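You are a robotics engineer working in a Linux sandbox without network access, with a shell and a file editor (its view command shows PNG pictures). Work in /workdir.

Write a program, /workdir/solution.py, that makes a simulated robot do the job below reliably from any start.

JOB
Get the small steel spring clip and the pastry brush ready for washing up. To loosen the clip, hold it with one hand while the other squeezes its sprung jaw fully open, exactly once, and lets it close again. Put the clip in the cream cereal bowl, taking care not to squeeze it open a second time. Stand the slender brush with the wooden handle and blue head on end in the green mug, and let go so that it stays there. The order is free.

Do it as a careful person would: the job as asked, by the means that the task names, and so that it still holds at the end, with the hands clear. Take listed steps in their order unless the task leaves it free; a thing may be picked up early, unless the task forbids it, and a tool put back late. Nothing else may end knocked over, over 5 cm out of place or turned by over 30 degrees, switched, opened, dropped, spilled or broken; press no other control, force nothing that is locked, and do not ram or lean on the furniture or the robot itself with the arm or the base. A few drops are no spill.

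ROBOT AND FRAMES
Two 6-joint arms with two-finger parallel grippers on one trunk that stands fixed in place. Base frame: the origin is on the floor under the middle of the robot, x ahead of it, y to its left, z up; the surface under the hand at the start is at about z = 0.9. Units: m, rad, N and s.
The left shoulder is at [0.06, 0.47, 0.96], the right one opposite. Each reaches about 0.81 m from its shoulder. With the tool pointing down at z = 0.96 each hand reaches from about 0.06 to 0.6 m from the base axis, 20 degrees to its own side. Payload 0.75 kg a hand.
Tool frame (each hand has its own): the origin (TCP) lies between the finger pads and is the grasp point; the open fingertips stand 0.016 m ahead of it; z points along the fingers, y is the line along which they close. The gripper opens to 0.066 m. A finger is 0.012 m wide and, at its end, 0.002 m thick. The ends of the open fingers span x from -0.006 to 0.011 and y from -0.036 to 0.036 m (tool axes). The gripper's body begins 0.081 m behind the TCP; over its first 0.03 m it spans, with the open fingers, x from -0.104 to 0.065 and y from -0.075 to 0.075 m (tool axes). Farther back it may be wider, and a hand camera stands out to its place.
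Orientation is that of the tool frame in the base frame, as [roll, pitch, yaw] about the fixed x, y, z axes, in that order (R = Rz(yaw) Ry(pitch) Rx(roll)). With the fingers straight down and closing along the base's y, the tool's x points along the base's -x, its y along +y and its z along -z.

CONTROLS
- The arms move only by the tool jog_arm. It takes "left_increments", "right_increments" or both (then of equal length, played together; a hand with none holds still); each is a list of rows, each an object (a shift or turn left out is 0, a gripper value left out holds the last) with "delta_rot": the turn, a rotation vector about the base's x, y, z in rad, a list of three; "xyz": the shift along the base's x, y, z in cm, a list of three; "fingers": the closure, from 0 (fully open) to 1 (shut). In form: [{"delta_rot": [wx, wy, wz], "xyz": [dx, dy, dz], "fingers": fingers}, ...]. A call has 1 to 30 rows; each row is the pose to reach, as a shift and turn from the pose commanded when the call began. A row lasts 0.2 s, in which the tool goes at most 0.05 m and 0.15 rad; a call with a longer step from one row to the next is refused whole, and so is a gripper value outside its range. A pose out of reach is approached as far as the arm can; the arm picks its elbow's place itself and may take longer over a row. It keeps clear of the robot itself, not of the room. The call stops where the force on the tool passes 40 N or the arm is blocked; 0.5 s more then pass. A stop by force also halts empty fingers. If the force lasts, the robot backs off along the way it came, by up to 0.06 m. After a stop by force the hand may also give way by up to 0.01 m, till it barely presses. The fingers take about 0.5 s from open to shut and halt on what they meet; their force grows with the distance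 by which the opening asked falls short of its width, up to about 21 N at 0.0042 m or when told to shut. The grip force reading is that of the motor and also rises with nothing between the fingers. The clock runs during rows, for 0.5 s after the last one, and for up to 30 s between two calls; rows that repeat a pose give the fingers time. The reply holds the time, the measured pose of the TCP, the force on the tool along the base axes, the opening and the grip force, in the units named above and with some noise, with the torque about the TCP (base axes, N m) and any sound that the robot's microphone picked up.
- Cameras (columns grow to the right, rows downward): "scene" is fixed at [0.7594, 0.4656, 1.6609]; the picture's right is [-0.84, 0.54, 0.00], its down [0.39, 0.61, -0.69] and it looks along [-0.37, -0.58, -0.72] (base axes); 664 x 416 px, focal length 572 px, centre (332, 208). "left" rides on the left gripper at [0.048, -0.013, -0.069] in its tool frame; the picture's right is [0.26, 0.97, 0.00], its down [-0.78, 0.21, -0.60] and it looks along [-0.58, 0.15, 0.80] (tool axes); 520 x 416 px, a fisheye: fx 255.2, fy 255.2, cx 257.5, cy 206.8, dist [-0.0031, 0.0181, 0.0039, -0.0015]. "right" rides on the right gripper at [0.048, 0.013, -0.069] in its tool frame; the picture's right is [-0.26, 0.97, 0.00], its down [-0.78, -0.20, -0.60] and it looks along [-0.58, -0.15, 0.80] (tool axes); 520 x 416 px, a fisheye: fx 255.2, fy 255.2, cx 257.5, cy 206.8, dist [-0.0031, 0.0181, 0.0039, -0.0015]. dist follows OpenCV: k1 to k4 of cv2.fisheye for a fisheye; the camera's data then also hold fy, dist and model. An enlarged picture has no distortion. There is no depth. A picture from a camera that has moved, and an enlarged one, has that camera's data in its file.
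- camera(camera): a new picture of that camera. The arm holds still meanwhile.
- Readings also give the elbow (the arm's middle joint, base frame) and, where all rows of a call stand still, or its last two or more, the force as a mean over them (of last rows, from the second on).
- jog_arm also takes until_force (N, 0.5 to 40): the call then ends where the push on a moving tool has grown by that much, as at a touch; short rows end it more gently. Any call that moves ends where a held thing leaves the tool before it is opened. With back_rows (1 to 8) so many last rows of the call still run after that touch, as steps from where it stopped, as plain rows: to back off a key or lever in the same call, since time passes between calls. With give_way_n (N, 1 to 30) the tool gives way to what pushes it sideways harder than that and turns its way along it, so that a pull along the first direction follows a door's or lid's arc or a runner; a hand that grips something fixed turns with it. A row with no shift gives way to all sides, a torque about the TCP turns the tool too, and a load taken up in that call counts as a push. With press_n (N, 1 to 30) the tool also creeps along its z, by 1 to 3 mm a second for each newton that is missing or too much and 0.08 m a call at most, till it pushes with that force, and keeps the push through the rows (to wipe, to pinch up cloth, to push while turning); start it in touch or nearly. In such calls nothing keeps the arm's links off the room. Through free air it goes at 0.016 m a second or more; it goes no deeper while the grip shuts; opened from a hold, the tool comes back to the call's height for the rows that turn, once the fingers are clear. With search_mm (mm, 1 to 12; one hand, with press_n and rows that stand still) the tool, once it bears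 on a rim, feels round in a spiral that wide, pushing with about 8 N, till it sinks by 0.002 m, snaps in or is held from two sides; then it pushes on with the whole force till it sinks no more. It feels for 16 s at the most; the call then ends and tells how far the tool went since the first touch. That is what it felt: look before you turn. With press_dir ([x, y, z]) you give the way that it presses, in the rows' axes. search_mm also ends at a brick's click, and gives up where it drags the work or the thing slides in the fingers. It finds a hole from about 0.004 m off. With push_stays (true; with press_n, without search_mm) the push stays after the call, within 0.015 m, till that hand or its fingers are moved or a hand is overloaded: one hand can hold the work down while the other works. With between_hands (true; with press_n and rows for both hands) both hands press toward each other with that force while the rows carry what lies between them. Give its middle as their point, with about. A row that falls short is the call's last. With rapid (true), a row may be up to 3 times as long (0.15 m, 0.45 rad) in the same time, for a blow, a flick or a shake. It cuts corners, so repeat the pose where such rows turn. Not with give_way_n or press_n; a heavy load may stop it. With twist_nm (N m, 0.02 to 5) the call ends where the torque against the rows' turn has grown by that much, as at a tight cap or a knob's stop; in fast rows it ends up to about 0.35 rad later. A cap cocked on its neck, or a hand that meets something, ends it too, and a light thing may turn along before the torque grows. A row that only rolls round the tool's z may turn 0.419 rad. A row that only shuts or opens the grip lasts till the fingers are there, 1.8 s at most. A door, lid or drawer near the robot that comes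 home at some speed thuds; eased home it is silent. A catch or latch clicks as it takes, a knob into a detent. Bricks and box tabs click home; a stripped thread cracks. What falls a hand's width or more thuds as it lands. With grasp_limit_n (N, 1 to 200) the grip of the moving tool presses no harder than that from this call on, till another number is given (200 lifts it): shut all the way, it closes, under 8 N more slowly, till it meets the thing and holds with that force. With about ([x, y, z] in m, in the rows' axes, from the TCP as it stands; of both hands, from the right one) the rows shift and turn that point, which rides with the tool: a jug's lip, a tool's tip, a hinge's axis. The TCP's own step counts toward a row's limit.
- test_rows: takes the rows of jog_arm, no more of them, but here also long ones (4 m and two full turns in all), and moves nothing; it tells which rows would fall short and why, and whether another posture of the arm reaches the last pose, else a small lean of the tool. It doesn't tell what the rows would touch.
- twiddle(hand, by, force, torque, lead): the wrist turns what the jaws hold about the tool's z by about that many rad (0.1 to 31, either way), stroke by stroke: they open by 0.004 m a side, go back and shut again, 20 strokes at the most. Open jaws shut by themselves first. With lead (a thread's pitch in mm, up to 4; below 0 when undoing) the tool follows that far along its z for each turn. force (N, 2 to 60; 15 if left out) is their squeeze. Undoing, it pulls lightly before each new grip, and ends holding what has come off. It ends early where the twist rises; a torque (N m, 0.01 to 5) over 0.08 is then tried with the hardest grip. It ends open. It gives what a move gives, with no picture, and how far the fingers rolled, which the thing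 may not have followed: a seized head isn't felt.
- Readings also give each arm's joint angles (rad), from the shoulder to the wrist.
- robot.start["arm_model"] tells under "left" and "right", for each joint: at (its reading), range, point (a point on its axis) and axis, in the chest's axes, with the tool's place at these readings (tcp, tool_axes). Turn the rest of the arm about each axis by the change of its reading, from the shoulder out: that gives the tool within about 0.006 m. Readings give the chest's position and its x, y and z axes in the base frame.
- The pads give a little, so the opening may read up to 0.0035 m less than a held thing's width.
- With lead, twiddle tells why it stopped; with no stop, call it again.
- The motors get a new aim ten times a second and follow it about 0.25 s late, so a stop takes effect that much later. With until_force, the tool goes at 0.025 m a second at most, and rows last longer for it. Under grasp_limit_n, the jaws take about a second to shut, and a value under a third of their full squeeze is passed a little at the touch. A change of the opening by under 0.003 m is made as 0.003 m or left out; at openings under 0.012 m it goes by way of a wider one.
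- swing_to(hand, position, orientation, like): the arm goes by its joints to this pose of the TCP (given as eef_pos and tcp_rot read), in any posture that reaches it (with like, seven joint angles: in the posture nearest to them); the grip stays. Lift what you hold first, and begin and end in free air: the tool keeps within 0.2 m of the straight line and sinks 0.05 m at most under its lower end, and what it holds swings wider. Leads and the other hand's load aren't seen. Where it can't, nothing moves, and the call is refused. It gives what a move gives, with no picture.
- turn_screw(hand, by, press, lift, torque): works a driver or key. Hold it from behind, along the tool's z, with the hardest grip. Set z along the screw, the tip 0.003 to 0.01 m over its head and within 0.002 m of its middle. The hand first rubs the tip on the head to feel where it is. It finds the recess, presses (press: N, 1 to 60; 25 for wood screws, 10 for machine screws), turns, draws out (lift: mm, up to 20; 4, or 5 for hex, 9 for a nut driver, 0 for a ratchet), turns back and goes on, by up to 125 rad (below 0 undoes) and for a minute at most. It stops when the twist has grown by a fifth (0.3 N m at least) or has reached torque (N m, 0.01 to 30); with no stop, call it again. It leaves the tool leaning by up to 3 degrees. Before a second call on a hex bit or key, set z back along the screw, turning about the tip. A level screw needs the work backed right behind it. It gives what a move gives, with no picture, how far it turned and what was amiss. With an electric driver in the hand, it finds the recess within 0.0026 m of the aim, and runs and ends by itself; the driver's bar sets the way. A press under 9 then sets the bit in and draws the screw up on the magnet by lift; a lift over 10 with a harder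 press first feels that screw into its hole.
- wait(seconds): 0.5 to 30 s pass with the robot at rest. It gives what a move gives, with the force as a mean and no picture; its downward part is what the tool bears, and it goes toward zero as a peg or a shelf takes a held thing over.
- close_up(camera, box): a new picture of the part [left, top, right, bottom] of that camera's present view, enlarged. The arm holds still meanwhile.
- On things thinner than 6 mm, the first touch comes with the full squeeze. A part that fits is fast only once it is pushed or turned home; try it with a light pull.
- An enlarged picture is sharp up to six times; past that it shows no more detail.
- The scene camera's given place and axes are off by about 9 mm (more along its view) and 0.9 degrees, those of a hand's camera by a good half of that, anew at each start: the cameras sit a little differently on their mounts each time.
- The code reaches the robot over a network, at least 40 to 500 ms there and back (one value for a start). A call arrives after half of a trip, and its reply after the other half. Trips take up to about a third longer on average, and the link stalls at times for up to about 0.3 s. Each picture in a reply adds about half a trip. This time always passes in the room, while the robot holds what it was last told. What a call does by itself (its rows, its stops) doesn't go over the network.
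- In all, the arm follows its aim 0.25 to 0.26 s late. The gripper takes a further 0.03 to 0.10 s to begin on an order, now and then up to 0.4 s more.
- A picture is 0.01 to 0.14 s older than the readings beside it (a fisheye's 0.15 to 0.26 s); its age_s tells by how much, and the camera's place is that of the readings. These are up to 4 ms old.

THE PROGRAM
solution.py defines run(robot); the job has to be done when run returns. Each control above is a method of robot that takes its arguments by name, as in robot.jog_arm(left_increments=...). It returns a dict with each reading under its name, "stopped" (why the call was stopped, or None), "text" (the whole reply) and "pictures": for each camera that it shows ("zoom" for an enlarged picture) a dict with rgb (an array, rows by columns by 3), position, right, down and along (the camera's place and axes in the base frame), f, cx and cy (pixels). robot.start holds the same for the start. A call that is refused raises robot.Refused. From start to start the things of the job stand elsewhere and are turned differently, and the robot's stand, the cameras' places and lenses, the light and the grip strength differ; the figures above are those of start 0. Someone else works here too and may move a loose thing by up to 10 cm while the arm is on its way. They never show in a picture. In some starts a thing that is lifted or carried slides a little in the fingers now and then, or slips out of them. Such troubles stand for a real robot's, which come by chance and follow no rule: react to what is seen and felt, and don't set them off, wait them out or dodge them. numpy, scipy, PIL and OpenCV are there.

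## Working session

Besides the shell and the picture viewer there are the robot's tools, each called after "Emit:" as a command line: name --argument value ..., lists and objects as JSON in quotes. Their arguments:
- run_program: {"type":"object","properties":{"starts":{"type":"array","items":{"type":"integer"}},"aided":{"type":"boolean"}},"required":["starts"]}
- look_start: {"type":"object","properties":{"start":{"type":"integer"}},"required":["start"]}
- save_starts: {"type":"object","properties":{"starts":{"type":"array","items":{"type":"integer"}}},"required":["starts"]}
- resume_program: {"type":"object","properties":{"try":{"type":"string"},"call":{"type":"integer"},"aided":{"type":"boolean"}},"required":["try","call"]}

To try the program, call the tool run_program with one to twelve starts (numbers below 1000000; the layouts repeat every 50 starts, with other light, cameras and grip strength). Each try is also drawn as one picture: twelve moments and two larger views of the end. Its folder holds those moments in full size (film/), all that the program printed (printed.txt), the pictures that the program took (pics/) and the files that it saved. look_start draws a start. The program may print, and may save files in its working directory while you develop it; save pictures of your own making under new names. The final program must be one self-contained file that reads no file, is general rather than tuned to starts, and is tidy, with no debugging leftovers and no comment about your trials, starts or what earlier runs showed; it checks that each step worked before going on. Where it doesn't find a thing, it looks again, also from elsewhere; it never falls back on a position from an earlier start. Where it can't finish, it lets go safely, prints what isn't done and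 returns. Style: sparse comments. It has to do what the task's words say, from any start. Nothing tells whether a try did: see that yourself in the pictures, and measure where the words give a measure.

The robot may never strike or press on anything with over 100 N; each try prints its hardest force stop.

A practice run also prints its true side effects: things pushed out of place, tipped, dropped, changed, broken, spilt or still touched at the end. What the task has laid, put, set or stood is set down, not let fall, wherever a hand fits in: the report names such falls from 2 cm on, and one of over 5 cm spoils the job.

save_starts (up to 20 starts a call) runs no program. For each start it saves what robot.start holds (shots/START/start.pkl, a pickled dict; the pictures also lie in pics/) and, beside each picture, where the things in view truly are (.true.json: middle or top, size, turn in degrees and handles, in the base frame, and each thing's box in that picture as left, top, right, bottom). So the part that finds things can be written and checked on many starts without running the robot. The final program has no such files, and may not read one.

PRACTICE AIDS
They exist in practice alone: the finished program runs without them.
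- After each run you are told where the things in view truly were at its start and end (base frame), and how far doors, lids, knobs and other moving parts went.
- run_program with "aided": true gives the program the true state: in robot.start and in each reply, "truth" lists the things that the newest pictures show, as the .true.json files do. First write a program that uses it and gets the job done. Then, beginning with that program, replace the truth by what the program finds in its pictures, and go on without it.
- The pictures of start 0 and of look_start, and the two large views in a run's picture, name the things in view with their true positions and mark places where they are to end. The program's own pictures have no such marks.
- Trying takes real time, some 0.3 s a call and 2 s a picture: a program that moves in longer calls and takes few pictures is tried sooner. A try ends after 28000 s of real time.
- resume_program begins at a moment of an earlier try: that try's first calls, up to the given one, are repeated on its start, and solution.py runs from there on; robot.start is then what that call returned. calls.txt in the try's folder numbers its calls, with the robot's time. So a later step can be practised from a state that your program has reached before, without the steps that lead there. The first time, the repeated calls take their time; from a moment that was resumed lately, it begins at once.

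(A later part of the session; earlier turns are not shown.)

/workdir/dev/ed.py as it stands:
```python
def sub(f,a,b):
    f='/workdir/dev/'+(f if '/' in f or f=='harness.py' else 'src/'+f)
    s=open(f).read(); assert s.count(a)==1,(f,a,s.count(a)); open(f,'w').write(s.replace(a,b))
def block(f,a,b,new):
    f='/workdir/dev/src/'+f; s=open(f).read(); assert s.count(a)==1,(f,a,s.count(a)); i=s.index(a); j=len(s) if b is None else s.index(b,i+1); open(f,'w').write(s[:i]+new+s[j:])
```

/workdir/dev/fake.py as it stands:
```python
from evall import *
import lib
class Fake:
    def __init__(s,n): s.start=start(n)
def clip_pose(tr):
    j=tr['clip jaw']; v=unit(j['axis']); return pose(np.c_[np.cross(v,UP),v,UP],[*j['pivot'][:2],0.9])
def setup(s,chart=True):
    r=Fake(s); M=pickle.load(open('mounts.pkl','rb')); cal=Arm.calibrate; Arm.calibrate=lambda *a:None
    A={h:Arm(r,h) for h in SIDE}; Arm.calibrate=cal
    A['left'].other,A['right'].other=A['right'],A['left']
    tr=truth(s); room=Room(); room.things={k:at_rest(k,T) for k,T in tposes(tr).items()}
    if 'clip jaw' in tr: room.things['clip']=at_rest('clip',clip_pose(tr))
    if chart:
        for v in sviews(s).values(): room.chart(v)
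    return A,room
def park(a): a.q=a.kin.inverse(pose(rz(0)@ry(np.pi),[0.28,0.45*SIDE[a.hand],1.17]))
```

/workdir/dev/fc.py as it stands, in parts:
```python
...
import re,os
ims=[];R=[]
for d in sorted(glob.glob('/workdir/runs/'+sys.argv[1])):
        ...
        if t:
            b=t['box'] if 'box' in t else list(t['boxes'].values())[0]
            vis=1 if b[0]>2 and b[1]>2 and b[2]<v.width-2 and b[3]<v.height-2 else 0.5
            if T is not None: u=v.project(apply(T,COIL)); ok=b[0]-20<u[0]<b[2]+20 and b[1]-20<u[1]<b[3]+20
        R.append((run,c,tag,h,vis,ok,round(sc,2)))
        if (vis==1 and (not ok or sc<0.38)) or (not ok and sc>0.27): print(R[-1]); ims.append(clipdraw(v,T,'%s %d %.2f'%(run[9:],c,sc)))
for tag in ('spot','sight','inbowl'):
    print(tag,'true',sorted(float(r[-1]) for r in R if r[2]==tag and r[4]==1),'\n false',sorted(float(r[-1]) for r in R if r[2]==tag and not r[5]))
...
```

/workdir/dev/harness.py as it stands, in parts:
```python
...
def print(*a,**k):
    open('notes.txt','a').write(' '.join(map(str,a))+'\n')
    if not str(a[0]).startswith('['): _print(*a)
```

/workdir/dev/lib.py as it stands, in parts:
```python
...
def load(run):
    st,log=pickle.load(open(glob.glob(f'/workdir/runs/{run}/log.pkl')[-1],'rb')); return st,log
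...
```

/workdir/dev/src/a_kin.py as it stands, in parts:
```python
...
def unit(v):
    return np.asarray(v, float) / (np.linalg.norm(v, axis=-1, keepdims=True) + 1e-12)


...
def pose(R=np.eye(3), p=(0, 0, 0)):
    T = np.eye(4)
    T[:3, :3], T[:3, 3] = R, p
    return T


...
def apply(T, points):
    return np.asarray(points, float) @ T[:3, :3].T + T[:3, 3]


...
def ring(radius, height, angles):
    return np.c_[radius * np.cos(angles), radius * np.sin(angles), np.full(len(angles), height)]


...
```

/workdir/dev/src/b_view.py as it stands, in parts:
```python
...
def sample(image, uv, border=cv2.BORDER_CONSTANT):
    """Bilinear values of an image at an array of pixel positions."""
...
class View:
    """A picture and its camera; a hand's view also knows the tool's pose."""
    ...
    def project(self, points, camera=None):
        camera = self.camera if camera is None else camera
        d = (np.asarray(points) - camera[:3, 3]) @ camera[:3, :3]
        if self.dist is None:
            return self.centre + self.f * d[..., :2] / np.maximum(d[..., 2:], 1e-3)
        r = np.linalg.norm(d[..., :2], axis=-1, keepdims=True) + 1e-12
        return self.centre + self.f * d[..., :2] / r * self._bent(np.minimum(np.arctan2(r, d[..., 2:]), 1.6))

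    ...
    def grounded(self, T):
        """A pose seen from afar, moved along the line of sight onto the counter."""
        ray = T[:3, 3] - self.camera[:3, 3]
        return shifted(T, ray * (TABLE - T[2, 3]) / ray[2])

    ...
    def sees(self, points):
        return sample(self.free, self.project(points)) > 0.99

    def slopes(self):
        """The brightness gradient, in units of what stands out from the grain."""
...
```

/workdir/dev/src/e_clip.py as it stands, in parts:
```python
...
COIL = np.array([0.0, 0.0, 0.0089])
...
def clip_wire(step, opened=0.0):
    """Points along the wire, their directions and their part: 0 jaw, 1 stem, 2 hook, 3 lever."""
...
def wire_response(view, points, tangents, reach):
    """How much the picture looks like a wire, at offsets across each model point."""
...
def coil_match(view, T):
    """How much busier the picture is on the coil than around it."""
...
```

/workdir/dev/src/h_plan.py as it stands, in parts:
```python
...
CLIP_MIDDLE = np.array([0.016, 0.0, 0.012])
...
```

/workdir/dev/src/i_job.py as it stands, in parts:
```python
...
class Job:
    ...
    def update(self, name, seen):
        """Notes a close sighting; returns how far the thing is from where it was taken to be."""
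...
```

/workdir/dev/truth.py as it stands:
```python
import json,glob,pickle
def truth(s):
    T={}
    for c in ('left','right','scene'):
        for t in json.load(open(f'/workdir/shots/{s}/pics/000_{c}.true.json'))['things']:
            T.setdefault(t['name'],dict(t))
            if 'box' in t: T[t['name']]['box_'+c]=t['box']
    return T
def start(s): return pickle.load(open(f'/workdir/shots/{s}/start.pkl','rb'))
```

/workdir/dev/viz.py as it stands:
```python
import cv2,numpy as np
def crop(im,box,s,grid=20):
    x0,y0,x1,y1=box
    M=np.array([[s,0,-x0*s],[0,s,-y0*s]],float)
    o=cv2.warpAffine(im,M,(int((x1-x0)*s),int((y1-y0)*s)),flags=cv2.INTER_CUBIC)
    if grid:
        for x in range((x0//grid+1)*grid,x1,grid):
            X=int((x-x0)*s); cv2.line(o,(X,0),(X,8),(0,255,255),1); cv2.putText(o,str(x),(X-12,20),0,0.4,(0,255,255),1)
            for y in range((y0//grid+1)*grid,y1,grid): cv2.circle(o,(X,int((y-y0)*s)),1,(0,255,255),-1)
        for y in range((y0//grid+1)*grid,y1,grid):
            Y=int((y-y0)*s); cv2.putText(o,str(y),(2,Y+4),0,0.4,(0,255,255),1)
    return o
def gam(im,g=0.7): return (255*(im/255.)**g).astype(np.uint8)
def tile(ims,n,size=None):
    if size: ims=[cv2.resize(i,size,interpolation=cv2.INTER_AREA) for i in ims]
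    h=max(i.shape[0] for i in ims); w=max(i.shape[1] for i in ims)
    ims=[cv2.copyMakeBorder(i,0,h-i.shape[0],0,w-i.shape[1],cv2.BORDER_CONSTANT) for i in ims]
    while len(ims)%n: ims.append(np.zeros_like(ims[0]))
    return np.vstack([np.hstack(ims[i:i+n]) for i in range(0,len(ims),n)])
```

```bash
cd /workdir/dev && export OMP_NUM_THREADS=1 OPENBLAS_NUM_THREADS=1; python - <<'E'
from ed import *
sub('./fc.py','''            b=t['box'] if 'box' in t else list(t['boxes'].values())[0]
            vis=1 if b[0]>2 and b[1]>2 and b[2]<v.width-2 and b[3]<v.height-2 else 0.5
            if T is not None: u=v.project(apply(T,COIL)); ok=b[0]-20<u[0]<b[2]+20 and b[1]-20<u[1]<b[3]+20
''','''            vis=1 if v.sees(ring(0.03,0,np.arange(6))+t['centre']).all() or h!='scene' else 0.5
            if T is not None: ok=bool(np.linalg.norm(apply(T,CLIP_MIDDLE)-t['centre'])<0.055)
''')
E
time python fc.py '01[12]*'
```

```text
('011_start2', 9, 'spot', 'scene', 0.5, False, np.float64(0.3))
('011_start2', 10, 'spot', 'scene', 0.5, False, np.float32(0.34))
('011_start2', 11, 'spot', 'scene', 0.5, False, np.float32(0.37))
('011_start2', 73, 'inbowl', 'left', 1, True, np.float32(0.36))
('012_start15', 10, 'spot', 'scene', 1, True, np.float32(0.27))
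('012_start15', 11, 'spot', 'scene', 0.5, False, np.float32(0.34))
('012_start15', 15, 'spot', 'left', 1, False, np.float32(0.22))
('012_start15', 16, 'spot', 'left', 1, False, np.float32(0.23))
('012_start15', 17, 'spot', 'left', 1, False, np.float32(0.26))
('012_start15', 43, 'sight', 'left', 1, True, np.float32(0.35))
('012_start26', 9, 'spot', 'scene', 0.5, False, np.float32(0.35))
('012_start26', 10, 'spot', 'scene', 0.5, False, np.float32(0.33))
('012_start26', 11, 'spot', 'scene', 0.5, False, np.float32(0.49))
('012_start26', 15, 'sight', 'left', 1, False, np.float32(0.33))
('012_start26', 44, 'spot', 'scene', 1, False, np.float32(0.4))
('012_start26', 47, 'sight', 'left', 1, False, np.float32(0.26))
('012_start26', 51, 'spot', 'scene', 1, False, np.float32(0.34))
('012_start26', 56, 'sight', 'left', 1, False, np.float32(0.4))
('012_start26', 59, 'sight', 'left', 1, False, np.float32(0.32))
('012_start26', 61, 'spot', 'scene', 1, False, np.float32(0.38))
('012_start26', 62, 'spot', 'scene', 1, False, np.float32(0.39))
('012_start29', 9, 'spot', 'scene', 1, True, np.float32(0.36))
('012_start39', 69, 'inbowl', 'left', 1, True, np.float32(0.35))
('012_start4', 10, 'spot', 'scene', 1, True, np.float32(0.32))
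('012_start4', 15, 'spot', 'left', 1, False, np.float32(0.25))
('012_start4', 16, 'spot', 'left', 1, False, np.float32(0.23))
('012_start4', 17, 'spot', 'left', 1, False, np.float32(0.24))
('012_start4', 18, 'spot', 'left', 1, False, np.float32(0.34))
('012_start4', 22, 'spot', 'right', 1, False, np.float32(0.27))
('012_start4', 23, 'spot', 'right', 1, False, np.float32(0.26))
('012_start4', 24, 'spot', 'right', 1, False, np.float32(0.25))
('012_start4', 25, 'spot', 'right', 1, False, np.float32(0.21))
('012_start4', 29, 'spot', 'left', 1, False, np.float32(0.19))
spot true [0.1899999976158142, 0.20999999344348907, 0.2199999988079071, 0.23000000417232513, 0.23000000417232513, 0.23999999463558197, 0.25, 0.25, 0.25999999046325684, 0.25999999046325684, 0.27000001072883606, 0.27000001072883606, 0.3199999928474426, 0.3400000035762787, 0.3400000035762787, 0.36000001430511475, 0.3799999952316284, 0.38999998569488525, 0.4000000059604645, 0.4300000071525574, 0.4399999976158142, 0.46000000834465027, 0.47999998927116394, 0.49000000953674316, 0.49000000953674316, 0.49000000953674316, 0.5, 0.5, 0.5, 0.5799999833106995] 
 false [0.1599999964237213, 0.17000000178813934, 0.1899999976158142, 0.1899999976158142, 0.20999999344348907, 0.20999999344348907, 0.20999999344348907, 0.2199999988079071, 0.2199999988079071, 0.23000000417232513, 0.23000000417232513, 0.23000000417232513, 0.23000000417232513, 0.23000000417232513, 0.23000000417232513, 0.23999999463558197, 0.25, 0.25, 0.25999999046325684, 0.25999999046325684, 0.25999999046325684, 0.25999999046325684, 0.27000001072883606, 0.27000001072883606, 0.3, 0.33000001311302185, 0.3400000035762787, 0.3400000035762787, 0.3400000035762787, 0.3400000035762787, 0.3499999940395355, 0.3700000047683716, 0.3799999952316284, 0.38999998569488525, 0.4000000059604645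, 0.49000000953674316]
sight true [0.25999999046325684, 0.3199999928474426, 0.33000001311302185, 0.3499999940395355, 0.4000000059604645, 0.4000000059604645, 0.4300000071525574, 0.4399999976158142, 0.46000000834465027, 0.4699999988079071, 0.47999998927116394, 0.47999998927116394, 0.5, 0.5, 0.5, 0.5099999904632568, 0.5099999904632568, 0.5099999904632568, 0.5299999713897705, 0.5299999713897705, 0.5699999928474426] 
 false [0.25999999046325684, 0.3199999928474426, 0.33000001311302185, 0.4000000059604645]
inbowl true [0.3499999940395355, 0.36000001430511475, 0.38999998569488525, 0.4000000059604645, 0.4099999964237213, 0.49000000953674316, 0.49000000953674316, 0.49000000953674316, 0.5, 0.5199999809265137, 0.5199999809265137, 0.5600000023841858] 
 false []
real	2m6.614s
user	1m51.147s
sys	0m15.674s
```

View /workdir/dev/v.png

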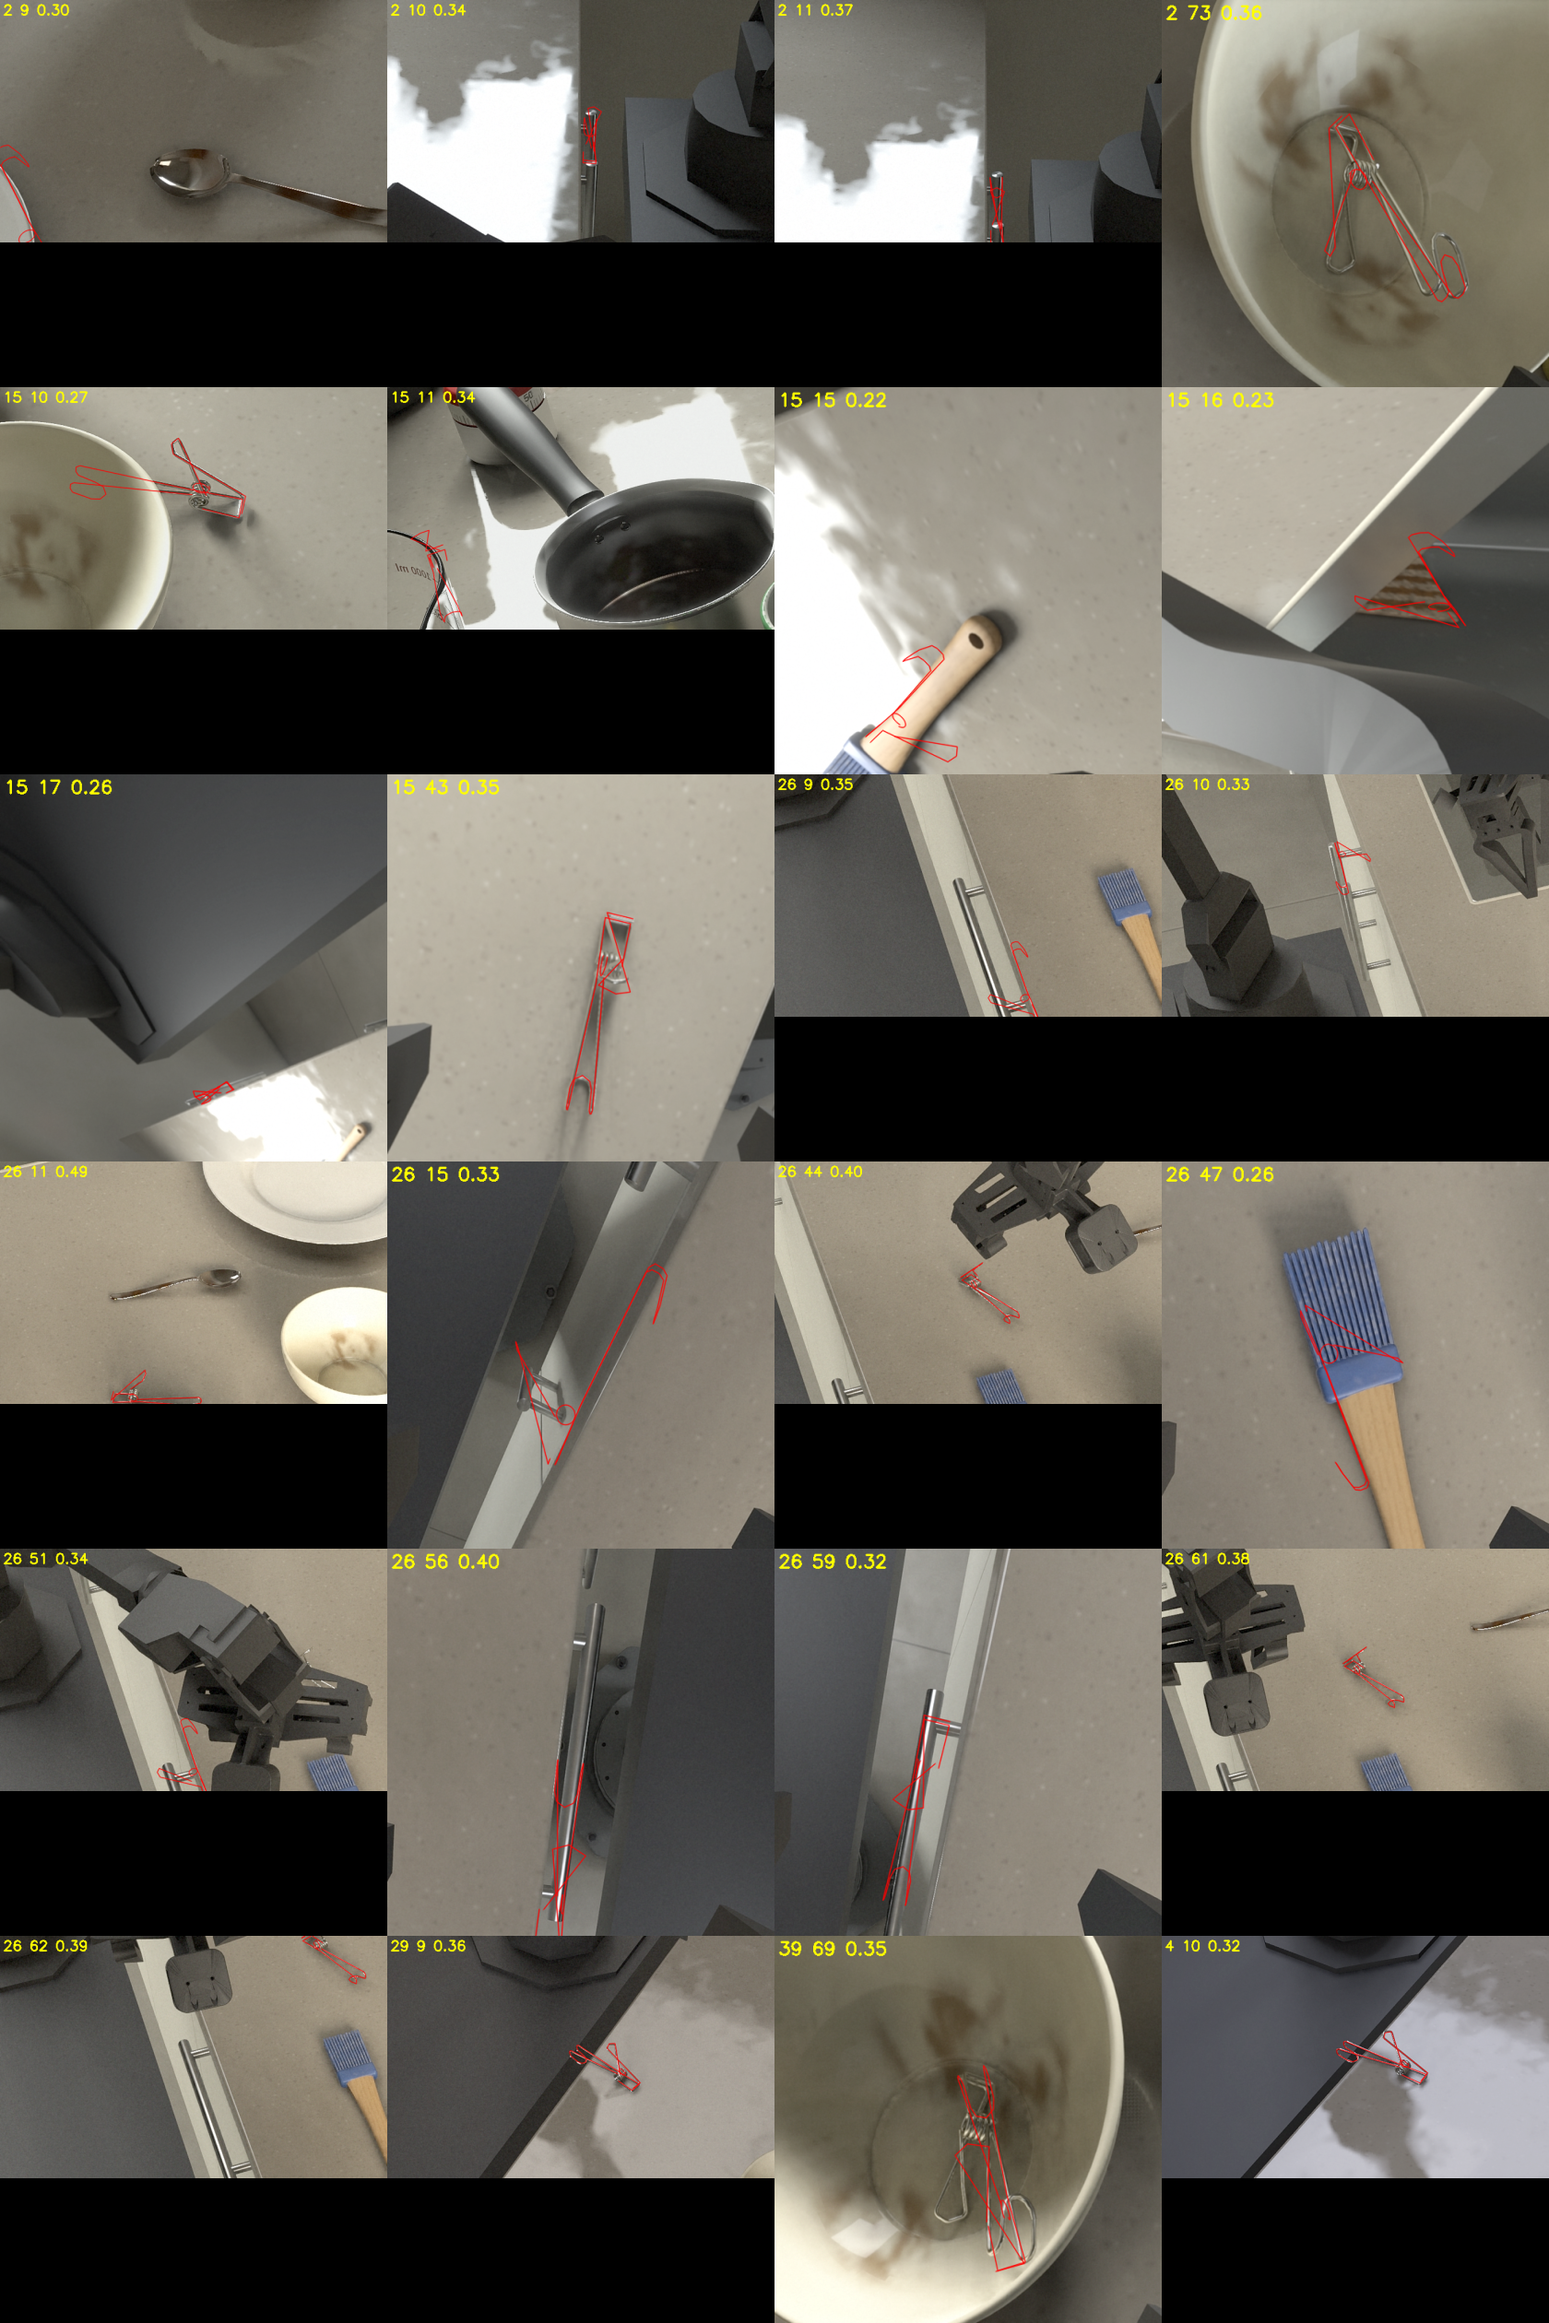

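```bash
cd /workdir/dev && export OMP_NUM_THREADS=1 OPENBLAS_NUM_THREADS=1; python - <<'E'
from ed import *
sub('./fc.py','''apply(T,CLIP_MIDDLE)-t['centre'])<0.055)
''','''apply(v.grounded(T) if tag=='spot' else T,CLIP_MIDDLE)-t['centre'])<0.055)
        if T is not None and sc>0.24: K.append((run,c,tag,ok,sc,T,dict(v.__dict__,_slopes=None,_tints=None)))
''')
sub('./fc.py','ims=[];R=[]','ims=[];R=[];K=[]')
sub('./fc.py',"for tag in ('spot','sight','inbowl'):","pickle.dump(K,open('fc.pkl','wb'))\nfor tag in ('spot','sight','inbowl'):")
E
python fc.py '01[012]*' >/dev/null; cat > t.py <<'E'
from lib import *
w=clip_wire(0.0015)
for run,c,tag,ok,sc,T,d in sorted(pickle.load(open('fc.pkl','rb')),key=lambda k:(k[3],k[2],k[4])):
    v=View.__new__(View); v.__dict__.update(d)
    def resp(T):
        *_,r,u=wire_response(v,apply(T,w[0]),w[1]@T[:3,:3].T,1.0); r=r.max(1)
        return np.array([r[u&(w[2]==k)].mean() if (u&(w[2]==k)).sum()>4 else np.nan for k in range(4)]+[r[u].mean() if u.mean()>0.2 else 0])
    a=np.arange(120)*np.pi/60; halo=apply(T,np.c_[0.022+0.055*np.cos(a),0*a,0*a+0.01]); n=unit(np.cross(T[:3,0],T[:3,3]-v.camera[:3,3])); halo=halo+0.045*np.sin(a)[:,None]*n
    e=np.tanh(0.7*np.linalg.norm(sample(v.slopes(),v.project(halo)),axis=1))[v.sees(halo)].mean()
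    print(run[9:],c,tag,ok,'%.2f'%sc,resp(T),'coil %.2f'%coil_match(v,T),'ext',np.array([resp(T@pose(p=[x,0,0]))[4] for x in (-0.07,0.07)]),'halo %.2f'%e)
E
python t.py
```

```text
26 47 sight False 0.26 [0.42 0.29 0.16 0.25 0.26] coil 0.44 ext [0.2  0.02] halo 0.32
26 59 sight False 0.32 [0.25 0.31 0.31 0.25 0.28] coil 0.60 ext [0.1  0.24] halo 0.24
26 15 sight False 0.33 [0.21 0.7  0.23 0.23 0.37] coil 0.44 ext [0.05 0.03] halo 0.25
26 56 sight False 0.40 [0.48 0.48 0.5  0.27 0.43] coil 0.54 ext [0.   0.31] halo 0.23
4 24 spot False 0.25 [0.14 0.32 0.37 0.24 0.28] coil 0.39 ext [0.06 0.1 ] halo 0.23
4 15 spot False 0.25 [0.34  nan 0.23 0.27 0.26] coil 0.29 ext [0.13 0.13] halo 0.46
4 23 spot False 0.26 [0.27 0.32 0.22 0.3  0.28] coil 0.25 ext [0.06 0.17] halo 0.23
15 17 spot False 0.26 [0.2  0.38 0.21 0.21 0.25] coil 0.39 ext [0.12 0.18] halo 0.24
26 52 spot False 0.26 [0.24 0.6  0.19 0.18 0.3 ] coil 0.26 ext [0.16 0.07] halo 0.32
29 12 spot False 0.26 [0.24 0.42 0.18 0.23 0.27] coil 0.41 ext [0.08 0.09] halo 0.37
26 12 spot False 0.27 [0.5  0.66 0.27 0.09 0.36] coil 0.27 ext [0.1  0.13] halo 0.39
4 22 spot False 0.27 [0.26 0.36 0.3  0.22 0.3 ] coil 0.27 ext [0.07 0.14] halo 0.45
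2 9 spot False 0.30 [0.02 0.58 0.23  nan 0.4 ] coil nan ext [0.   0.03] halo 0.20
26 10 spot False 0.33 [0.28 0.52 0.37 0.26 0.36] coil 0.38 ext [0.07 0.33] halo 0.35
15 11 spot False 0.34 [0.21 0.33 0.38 0.3  0.31] coil 0.67 ext [0.04 0.16] halo 0.26
4 18 spot False 0.34 [0.25 0.4  0.25 0.34 0.32] coil 0.57 ext [0.15 0.12] halo 0.32
2 10 spot False 0.34 [0.39 0.42 0.33 0.31 0.36] coil 0.35 ext [0.28 0.15] halo 0.31
26 51 spot False 0.34 [0.64 0.61 0.29 0.16 0.39] coil 0.54 ext [0.28 0.04] halo 0.35
26 9 spot False 0.35 [0.59 0.6  0.26 0.21 0.39] coil 0.51 ext [0.   0.04] halo 0.30
2 11 spot False 0.37 [0.4  0.39 0.35 0.33 0.36] coil 0.46 ext [0.41 0.12] halo 0.25
39 69 inbowl True 0.35 [0.4  0.44 0.32 0.35 0.37] coil 0.34 ext [0.26 0.09] halo 0.34
2 73 inbowl True 0.36 [0.37 0.43 0.3  0.28 0.34] coil 0.58 ext [0.08 0.08] halo 0.27
4 88 inbowl True 0.39 [0.45 0.56 0.29 0.35 0.41] coil 0.55 ext [0.09 0.15] halo 0.27
26 129 inbowl True 0.40 [0.39 0.54 0.32 0.4  0.41] coil 0.54 ext [0.12 0.14] halo 0.28
15 175 inbowl True 0.41 [0.42 0.54  nan 0.45 0.46] coil 0.34 ext [0.07 0.  ] halo 0.33
22 90 inbowl True 0.49 [0.39 0.63 0.5  0.5  0.52] coil 0.55 ext [0.05 0.14] halo 0.35
29 86 inbowl True 0.49 [0.4  0.67 0.52 0.46 0.53] coil 0.53 ext [0.05 0.15] halo 0.29
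8 77 inbowl True 0.49 [0.44 0.54 0.5  0.5  0.5 ] coil 0.55 ext [0.07 0.07] halo 0.20
36 73 inbowl True 0.50 [0.46 0.58 0.48 0.48 0.5 ] coil 0.56 ext [0.06 0.16] halo 0.32
21 84 inbowl True 0.52 [0.51 0.54 0.56 0.51 0.53] coil 0.52 ext [0.11 0.11] halo 0.27
13 71 inbowl True 0.52 [0.5  0.56 0.57 0.56 0.55] coil 0.49 ext [0.14 0.14] halo 0.28
7 105 inbowl True 0.56 [0.52 0.65 0.56 0.52 0.57] coil 0.60 ext [0.08 0.14] halo 0.29
15 43 sight True 0.35 [0.38 0.52 0.45 0.36 0.43] coil 0.25 ext [0.13 0.21] halo 0.16
4 33 sight True 0.40 [0.47 0.55 0.54 0.38 0.48] coil 0.31 ext [0.24 0.17] halo 0.21
7 12 sight True 0.43 [0.45 0.6  0.57 0.42 0.51] coil 0.34 ext [0.26 0.13] halo 0.19
8 12 sight True 0.44 [0.37 0.62 0.53 0.42 0.49] coil 0.38 ext [0.25 0.16] halo 0.18
21 13 sight True 0.46 [0.47 0.67 0.52 0.46 0.53] coil 0.36 ext [0.18 0.13] halo 0.18
29 15 sight True 0.47 [0.53 0.5  0.6  0.43 0.51] coil 0.44 ext [0.15 0.34] halo 0.19
22 12 sight True 0.48 [0.52 0.51 0.5  0.46 0.49] coil 0.48 ext [0.13 0.32] halo 0.21
26 66 sight True 0.48 [0.48 0.63 0.6  0.41 0.53] coil 0.46 ext [0.25 0.21] halo 0.18
13 12 sight True 0.50 [0.5  0.63 0.54 0.49 0.54] coil 0.45 ext [0.12 0.19] halo 0.22
22 33 sight True 0.50 [0.55 0.64 0.55 0.43 0.54] coil 0.52 ext [0.24 0.15] halo 0.19
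7 33 sight True 0.50 [0.53 0.62 0.53 0.45 0.53] coil 0.52 ext [0.32 0.15] halo 0.15
36 12 sight True 0.51 [0.5  0.67 0.56 0.5  0.56] coil 0.44 ext [0.34 0.16] halo 0.24
26 42 sight True 0.51 [0.5  0.64 0.61 0.46 0.55] coil 0.47 ext [0.29 0.18] halo 0.19
15 21 sight True 0.51 [0.56 0.55 0.49 0.53 0.53] coil 0.50 ext [0.37 0.18] halo 0.20
2 15 sight True 0.53 [0.45 0.68 0.61 0.48 0.56] coil 0.55 ext [0.27 0.14] halo 0.17
39 12 sight True 0.53 [0.54 0.73 0.64 0.47 0.59] coil 0.45 ext [0.2  0.16] halo 0.19
26 22 sight True 0.57 [0.56 0.63 0.63 0.53 0.59] coil 0.57 ext [0.46 0.18] halo 0.17
15 10 spot True 0.27 [0.58 0.26 0.02 0.58 0.35] coil 0.52 ext [0.08 0.02] halo 0.24
4 10 spot True 0.32 [0.49 0.49 0.55 0.54 0.52] coil 0.07 ext [0.09 0.11] halo 0.19
29 9 spot True 0.36 [0.47 0.47 0.48 0.49 0.48] coil 0.21 ext [0.1  0.14] halo 0.31
26 61 spot True 0.38 [0.39 0.54 0.47 0.44 0.47] coil 0.28 ext [0.12 0.09] halo 0.23
26 62 spot True 0.39 [0.33 0.54 0.41 0.   0.43] coil 0.36 ext [0.   0.11] halo 0.24
26 44 spot True 0.40 [0.33 0.54 0.43 0.48 0.45] coil 0.36 ext [0.09 0.1 ] halo 0.28
7 9 spot True 0.43 [0.56 0.6  0.26 0.61 0.51] coil 0.50 ext [0.07 0.16] halo 0.20
15 18 spot True 0.44 [0.46 0.49 0.45 0.45 0.46] coil 0.40 ext [0.13 0.1 ] halo 0.24
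26 63 spot True 0.45 [ nan 0.55 0.46 0.45 0.5 ] coil nan ext [0.   0.09] halo 0.23
13 9 spot True 0.46 [0.44 0.61 0.52 0.54 0.54] coil 0.37 ext [0.08 0.11] halo 0.17
26 19 spot True 0.48 [0.5  0.49 0.51 0.45 0.48] coil 0.51 ext [0.11 0.13] halo 0.23
26 11 spot True 0.49 [0.48 0.49 0.56 0.47 0.49] coil 0.54 ext [0.11 0.06] halo 0.29
26 17 spot True 0.49 [0.49 0.47 0.56 0.48 0.49] coil 0.54 ext [0.11 0.08] halo 0.21
4 30 spot True 0.49 [0.46 0.54 0.52 0.49 0.5 ] coil 0.52 ext [0.1 0. ] halo 0.14
39 9 spot True 0.49 [0.45 0.6  0.56 0.61 0.57] coil 0.40 ext [0.09 0.08] halo 0.20
21 9 spot True 0.49 [0.47 0.62 0.54 0.54 0.55] coil 0.42 ext [0.1  0.15] halo 0.22
22 9 spot True 0.50 [0.42 0.63 0.59 0.5  0.55] coil 0.47 ext [0.09 0.09] halo 0.18
36 9 spot True 0.50 [0.42 0.61 0.53 0.57 0.54] coil 0.50 ext [0.09 0.09] halo 0.24
8 9 spot True 0.50 [0.46 0.55 0.55 0.53 0.53] coil 0.47 ext [0.08 0.09] halo 0.16
2 12 spot True 0.58 [0.58 0.65 0.57 0.62 0.61] coil 0.54 ext [0.1  0.11] halo 0.31
```

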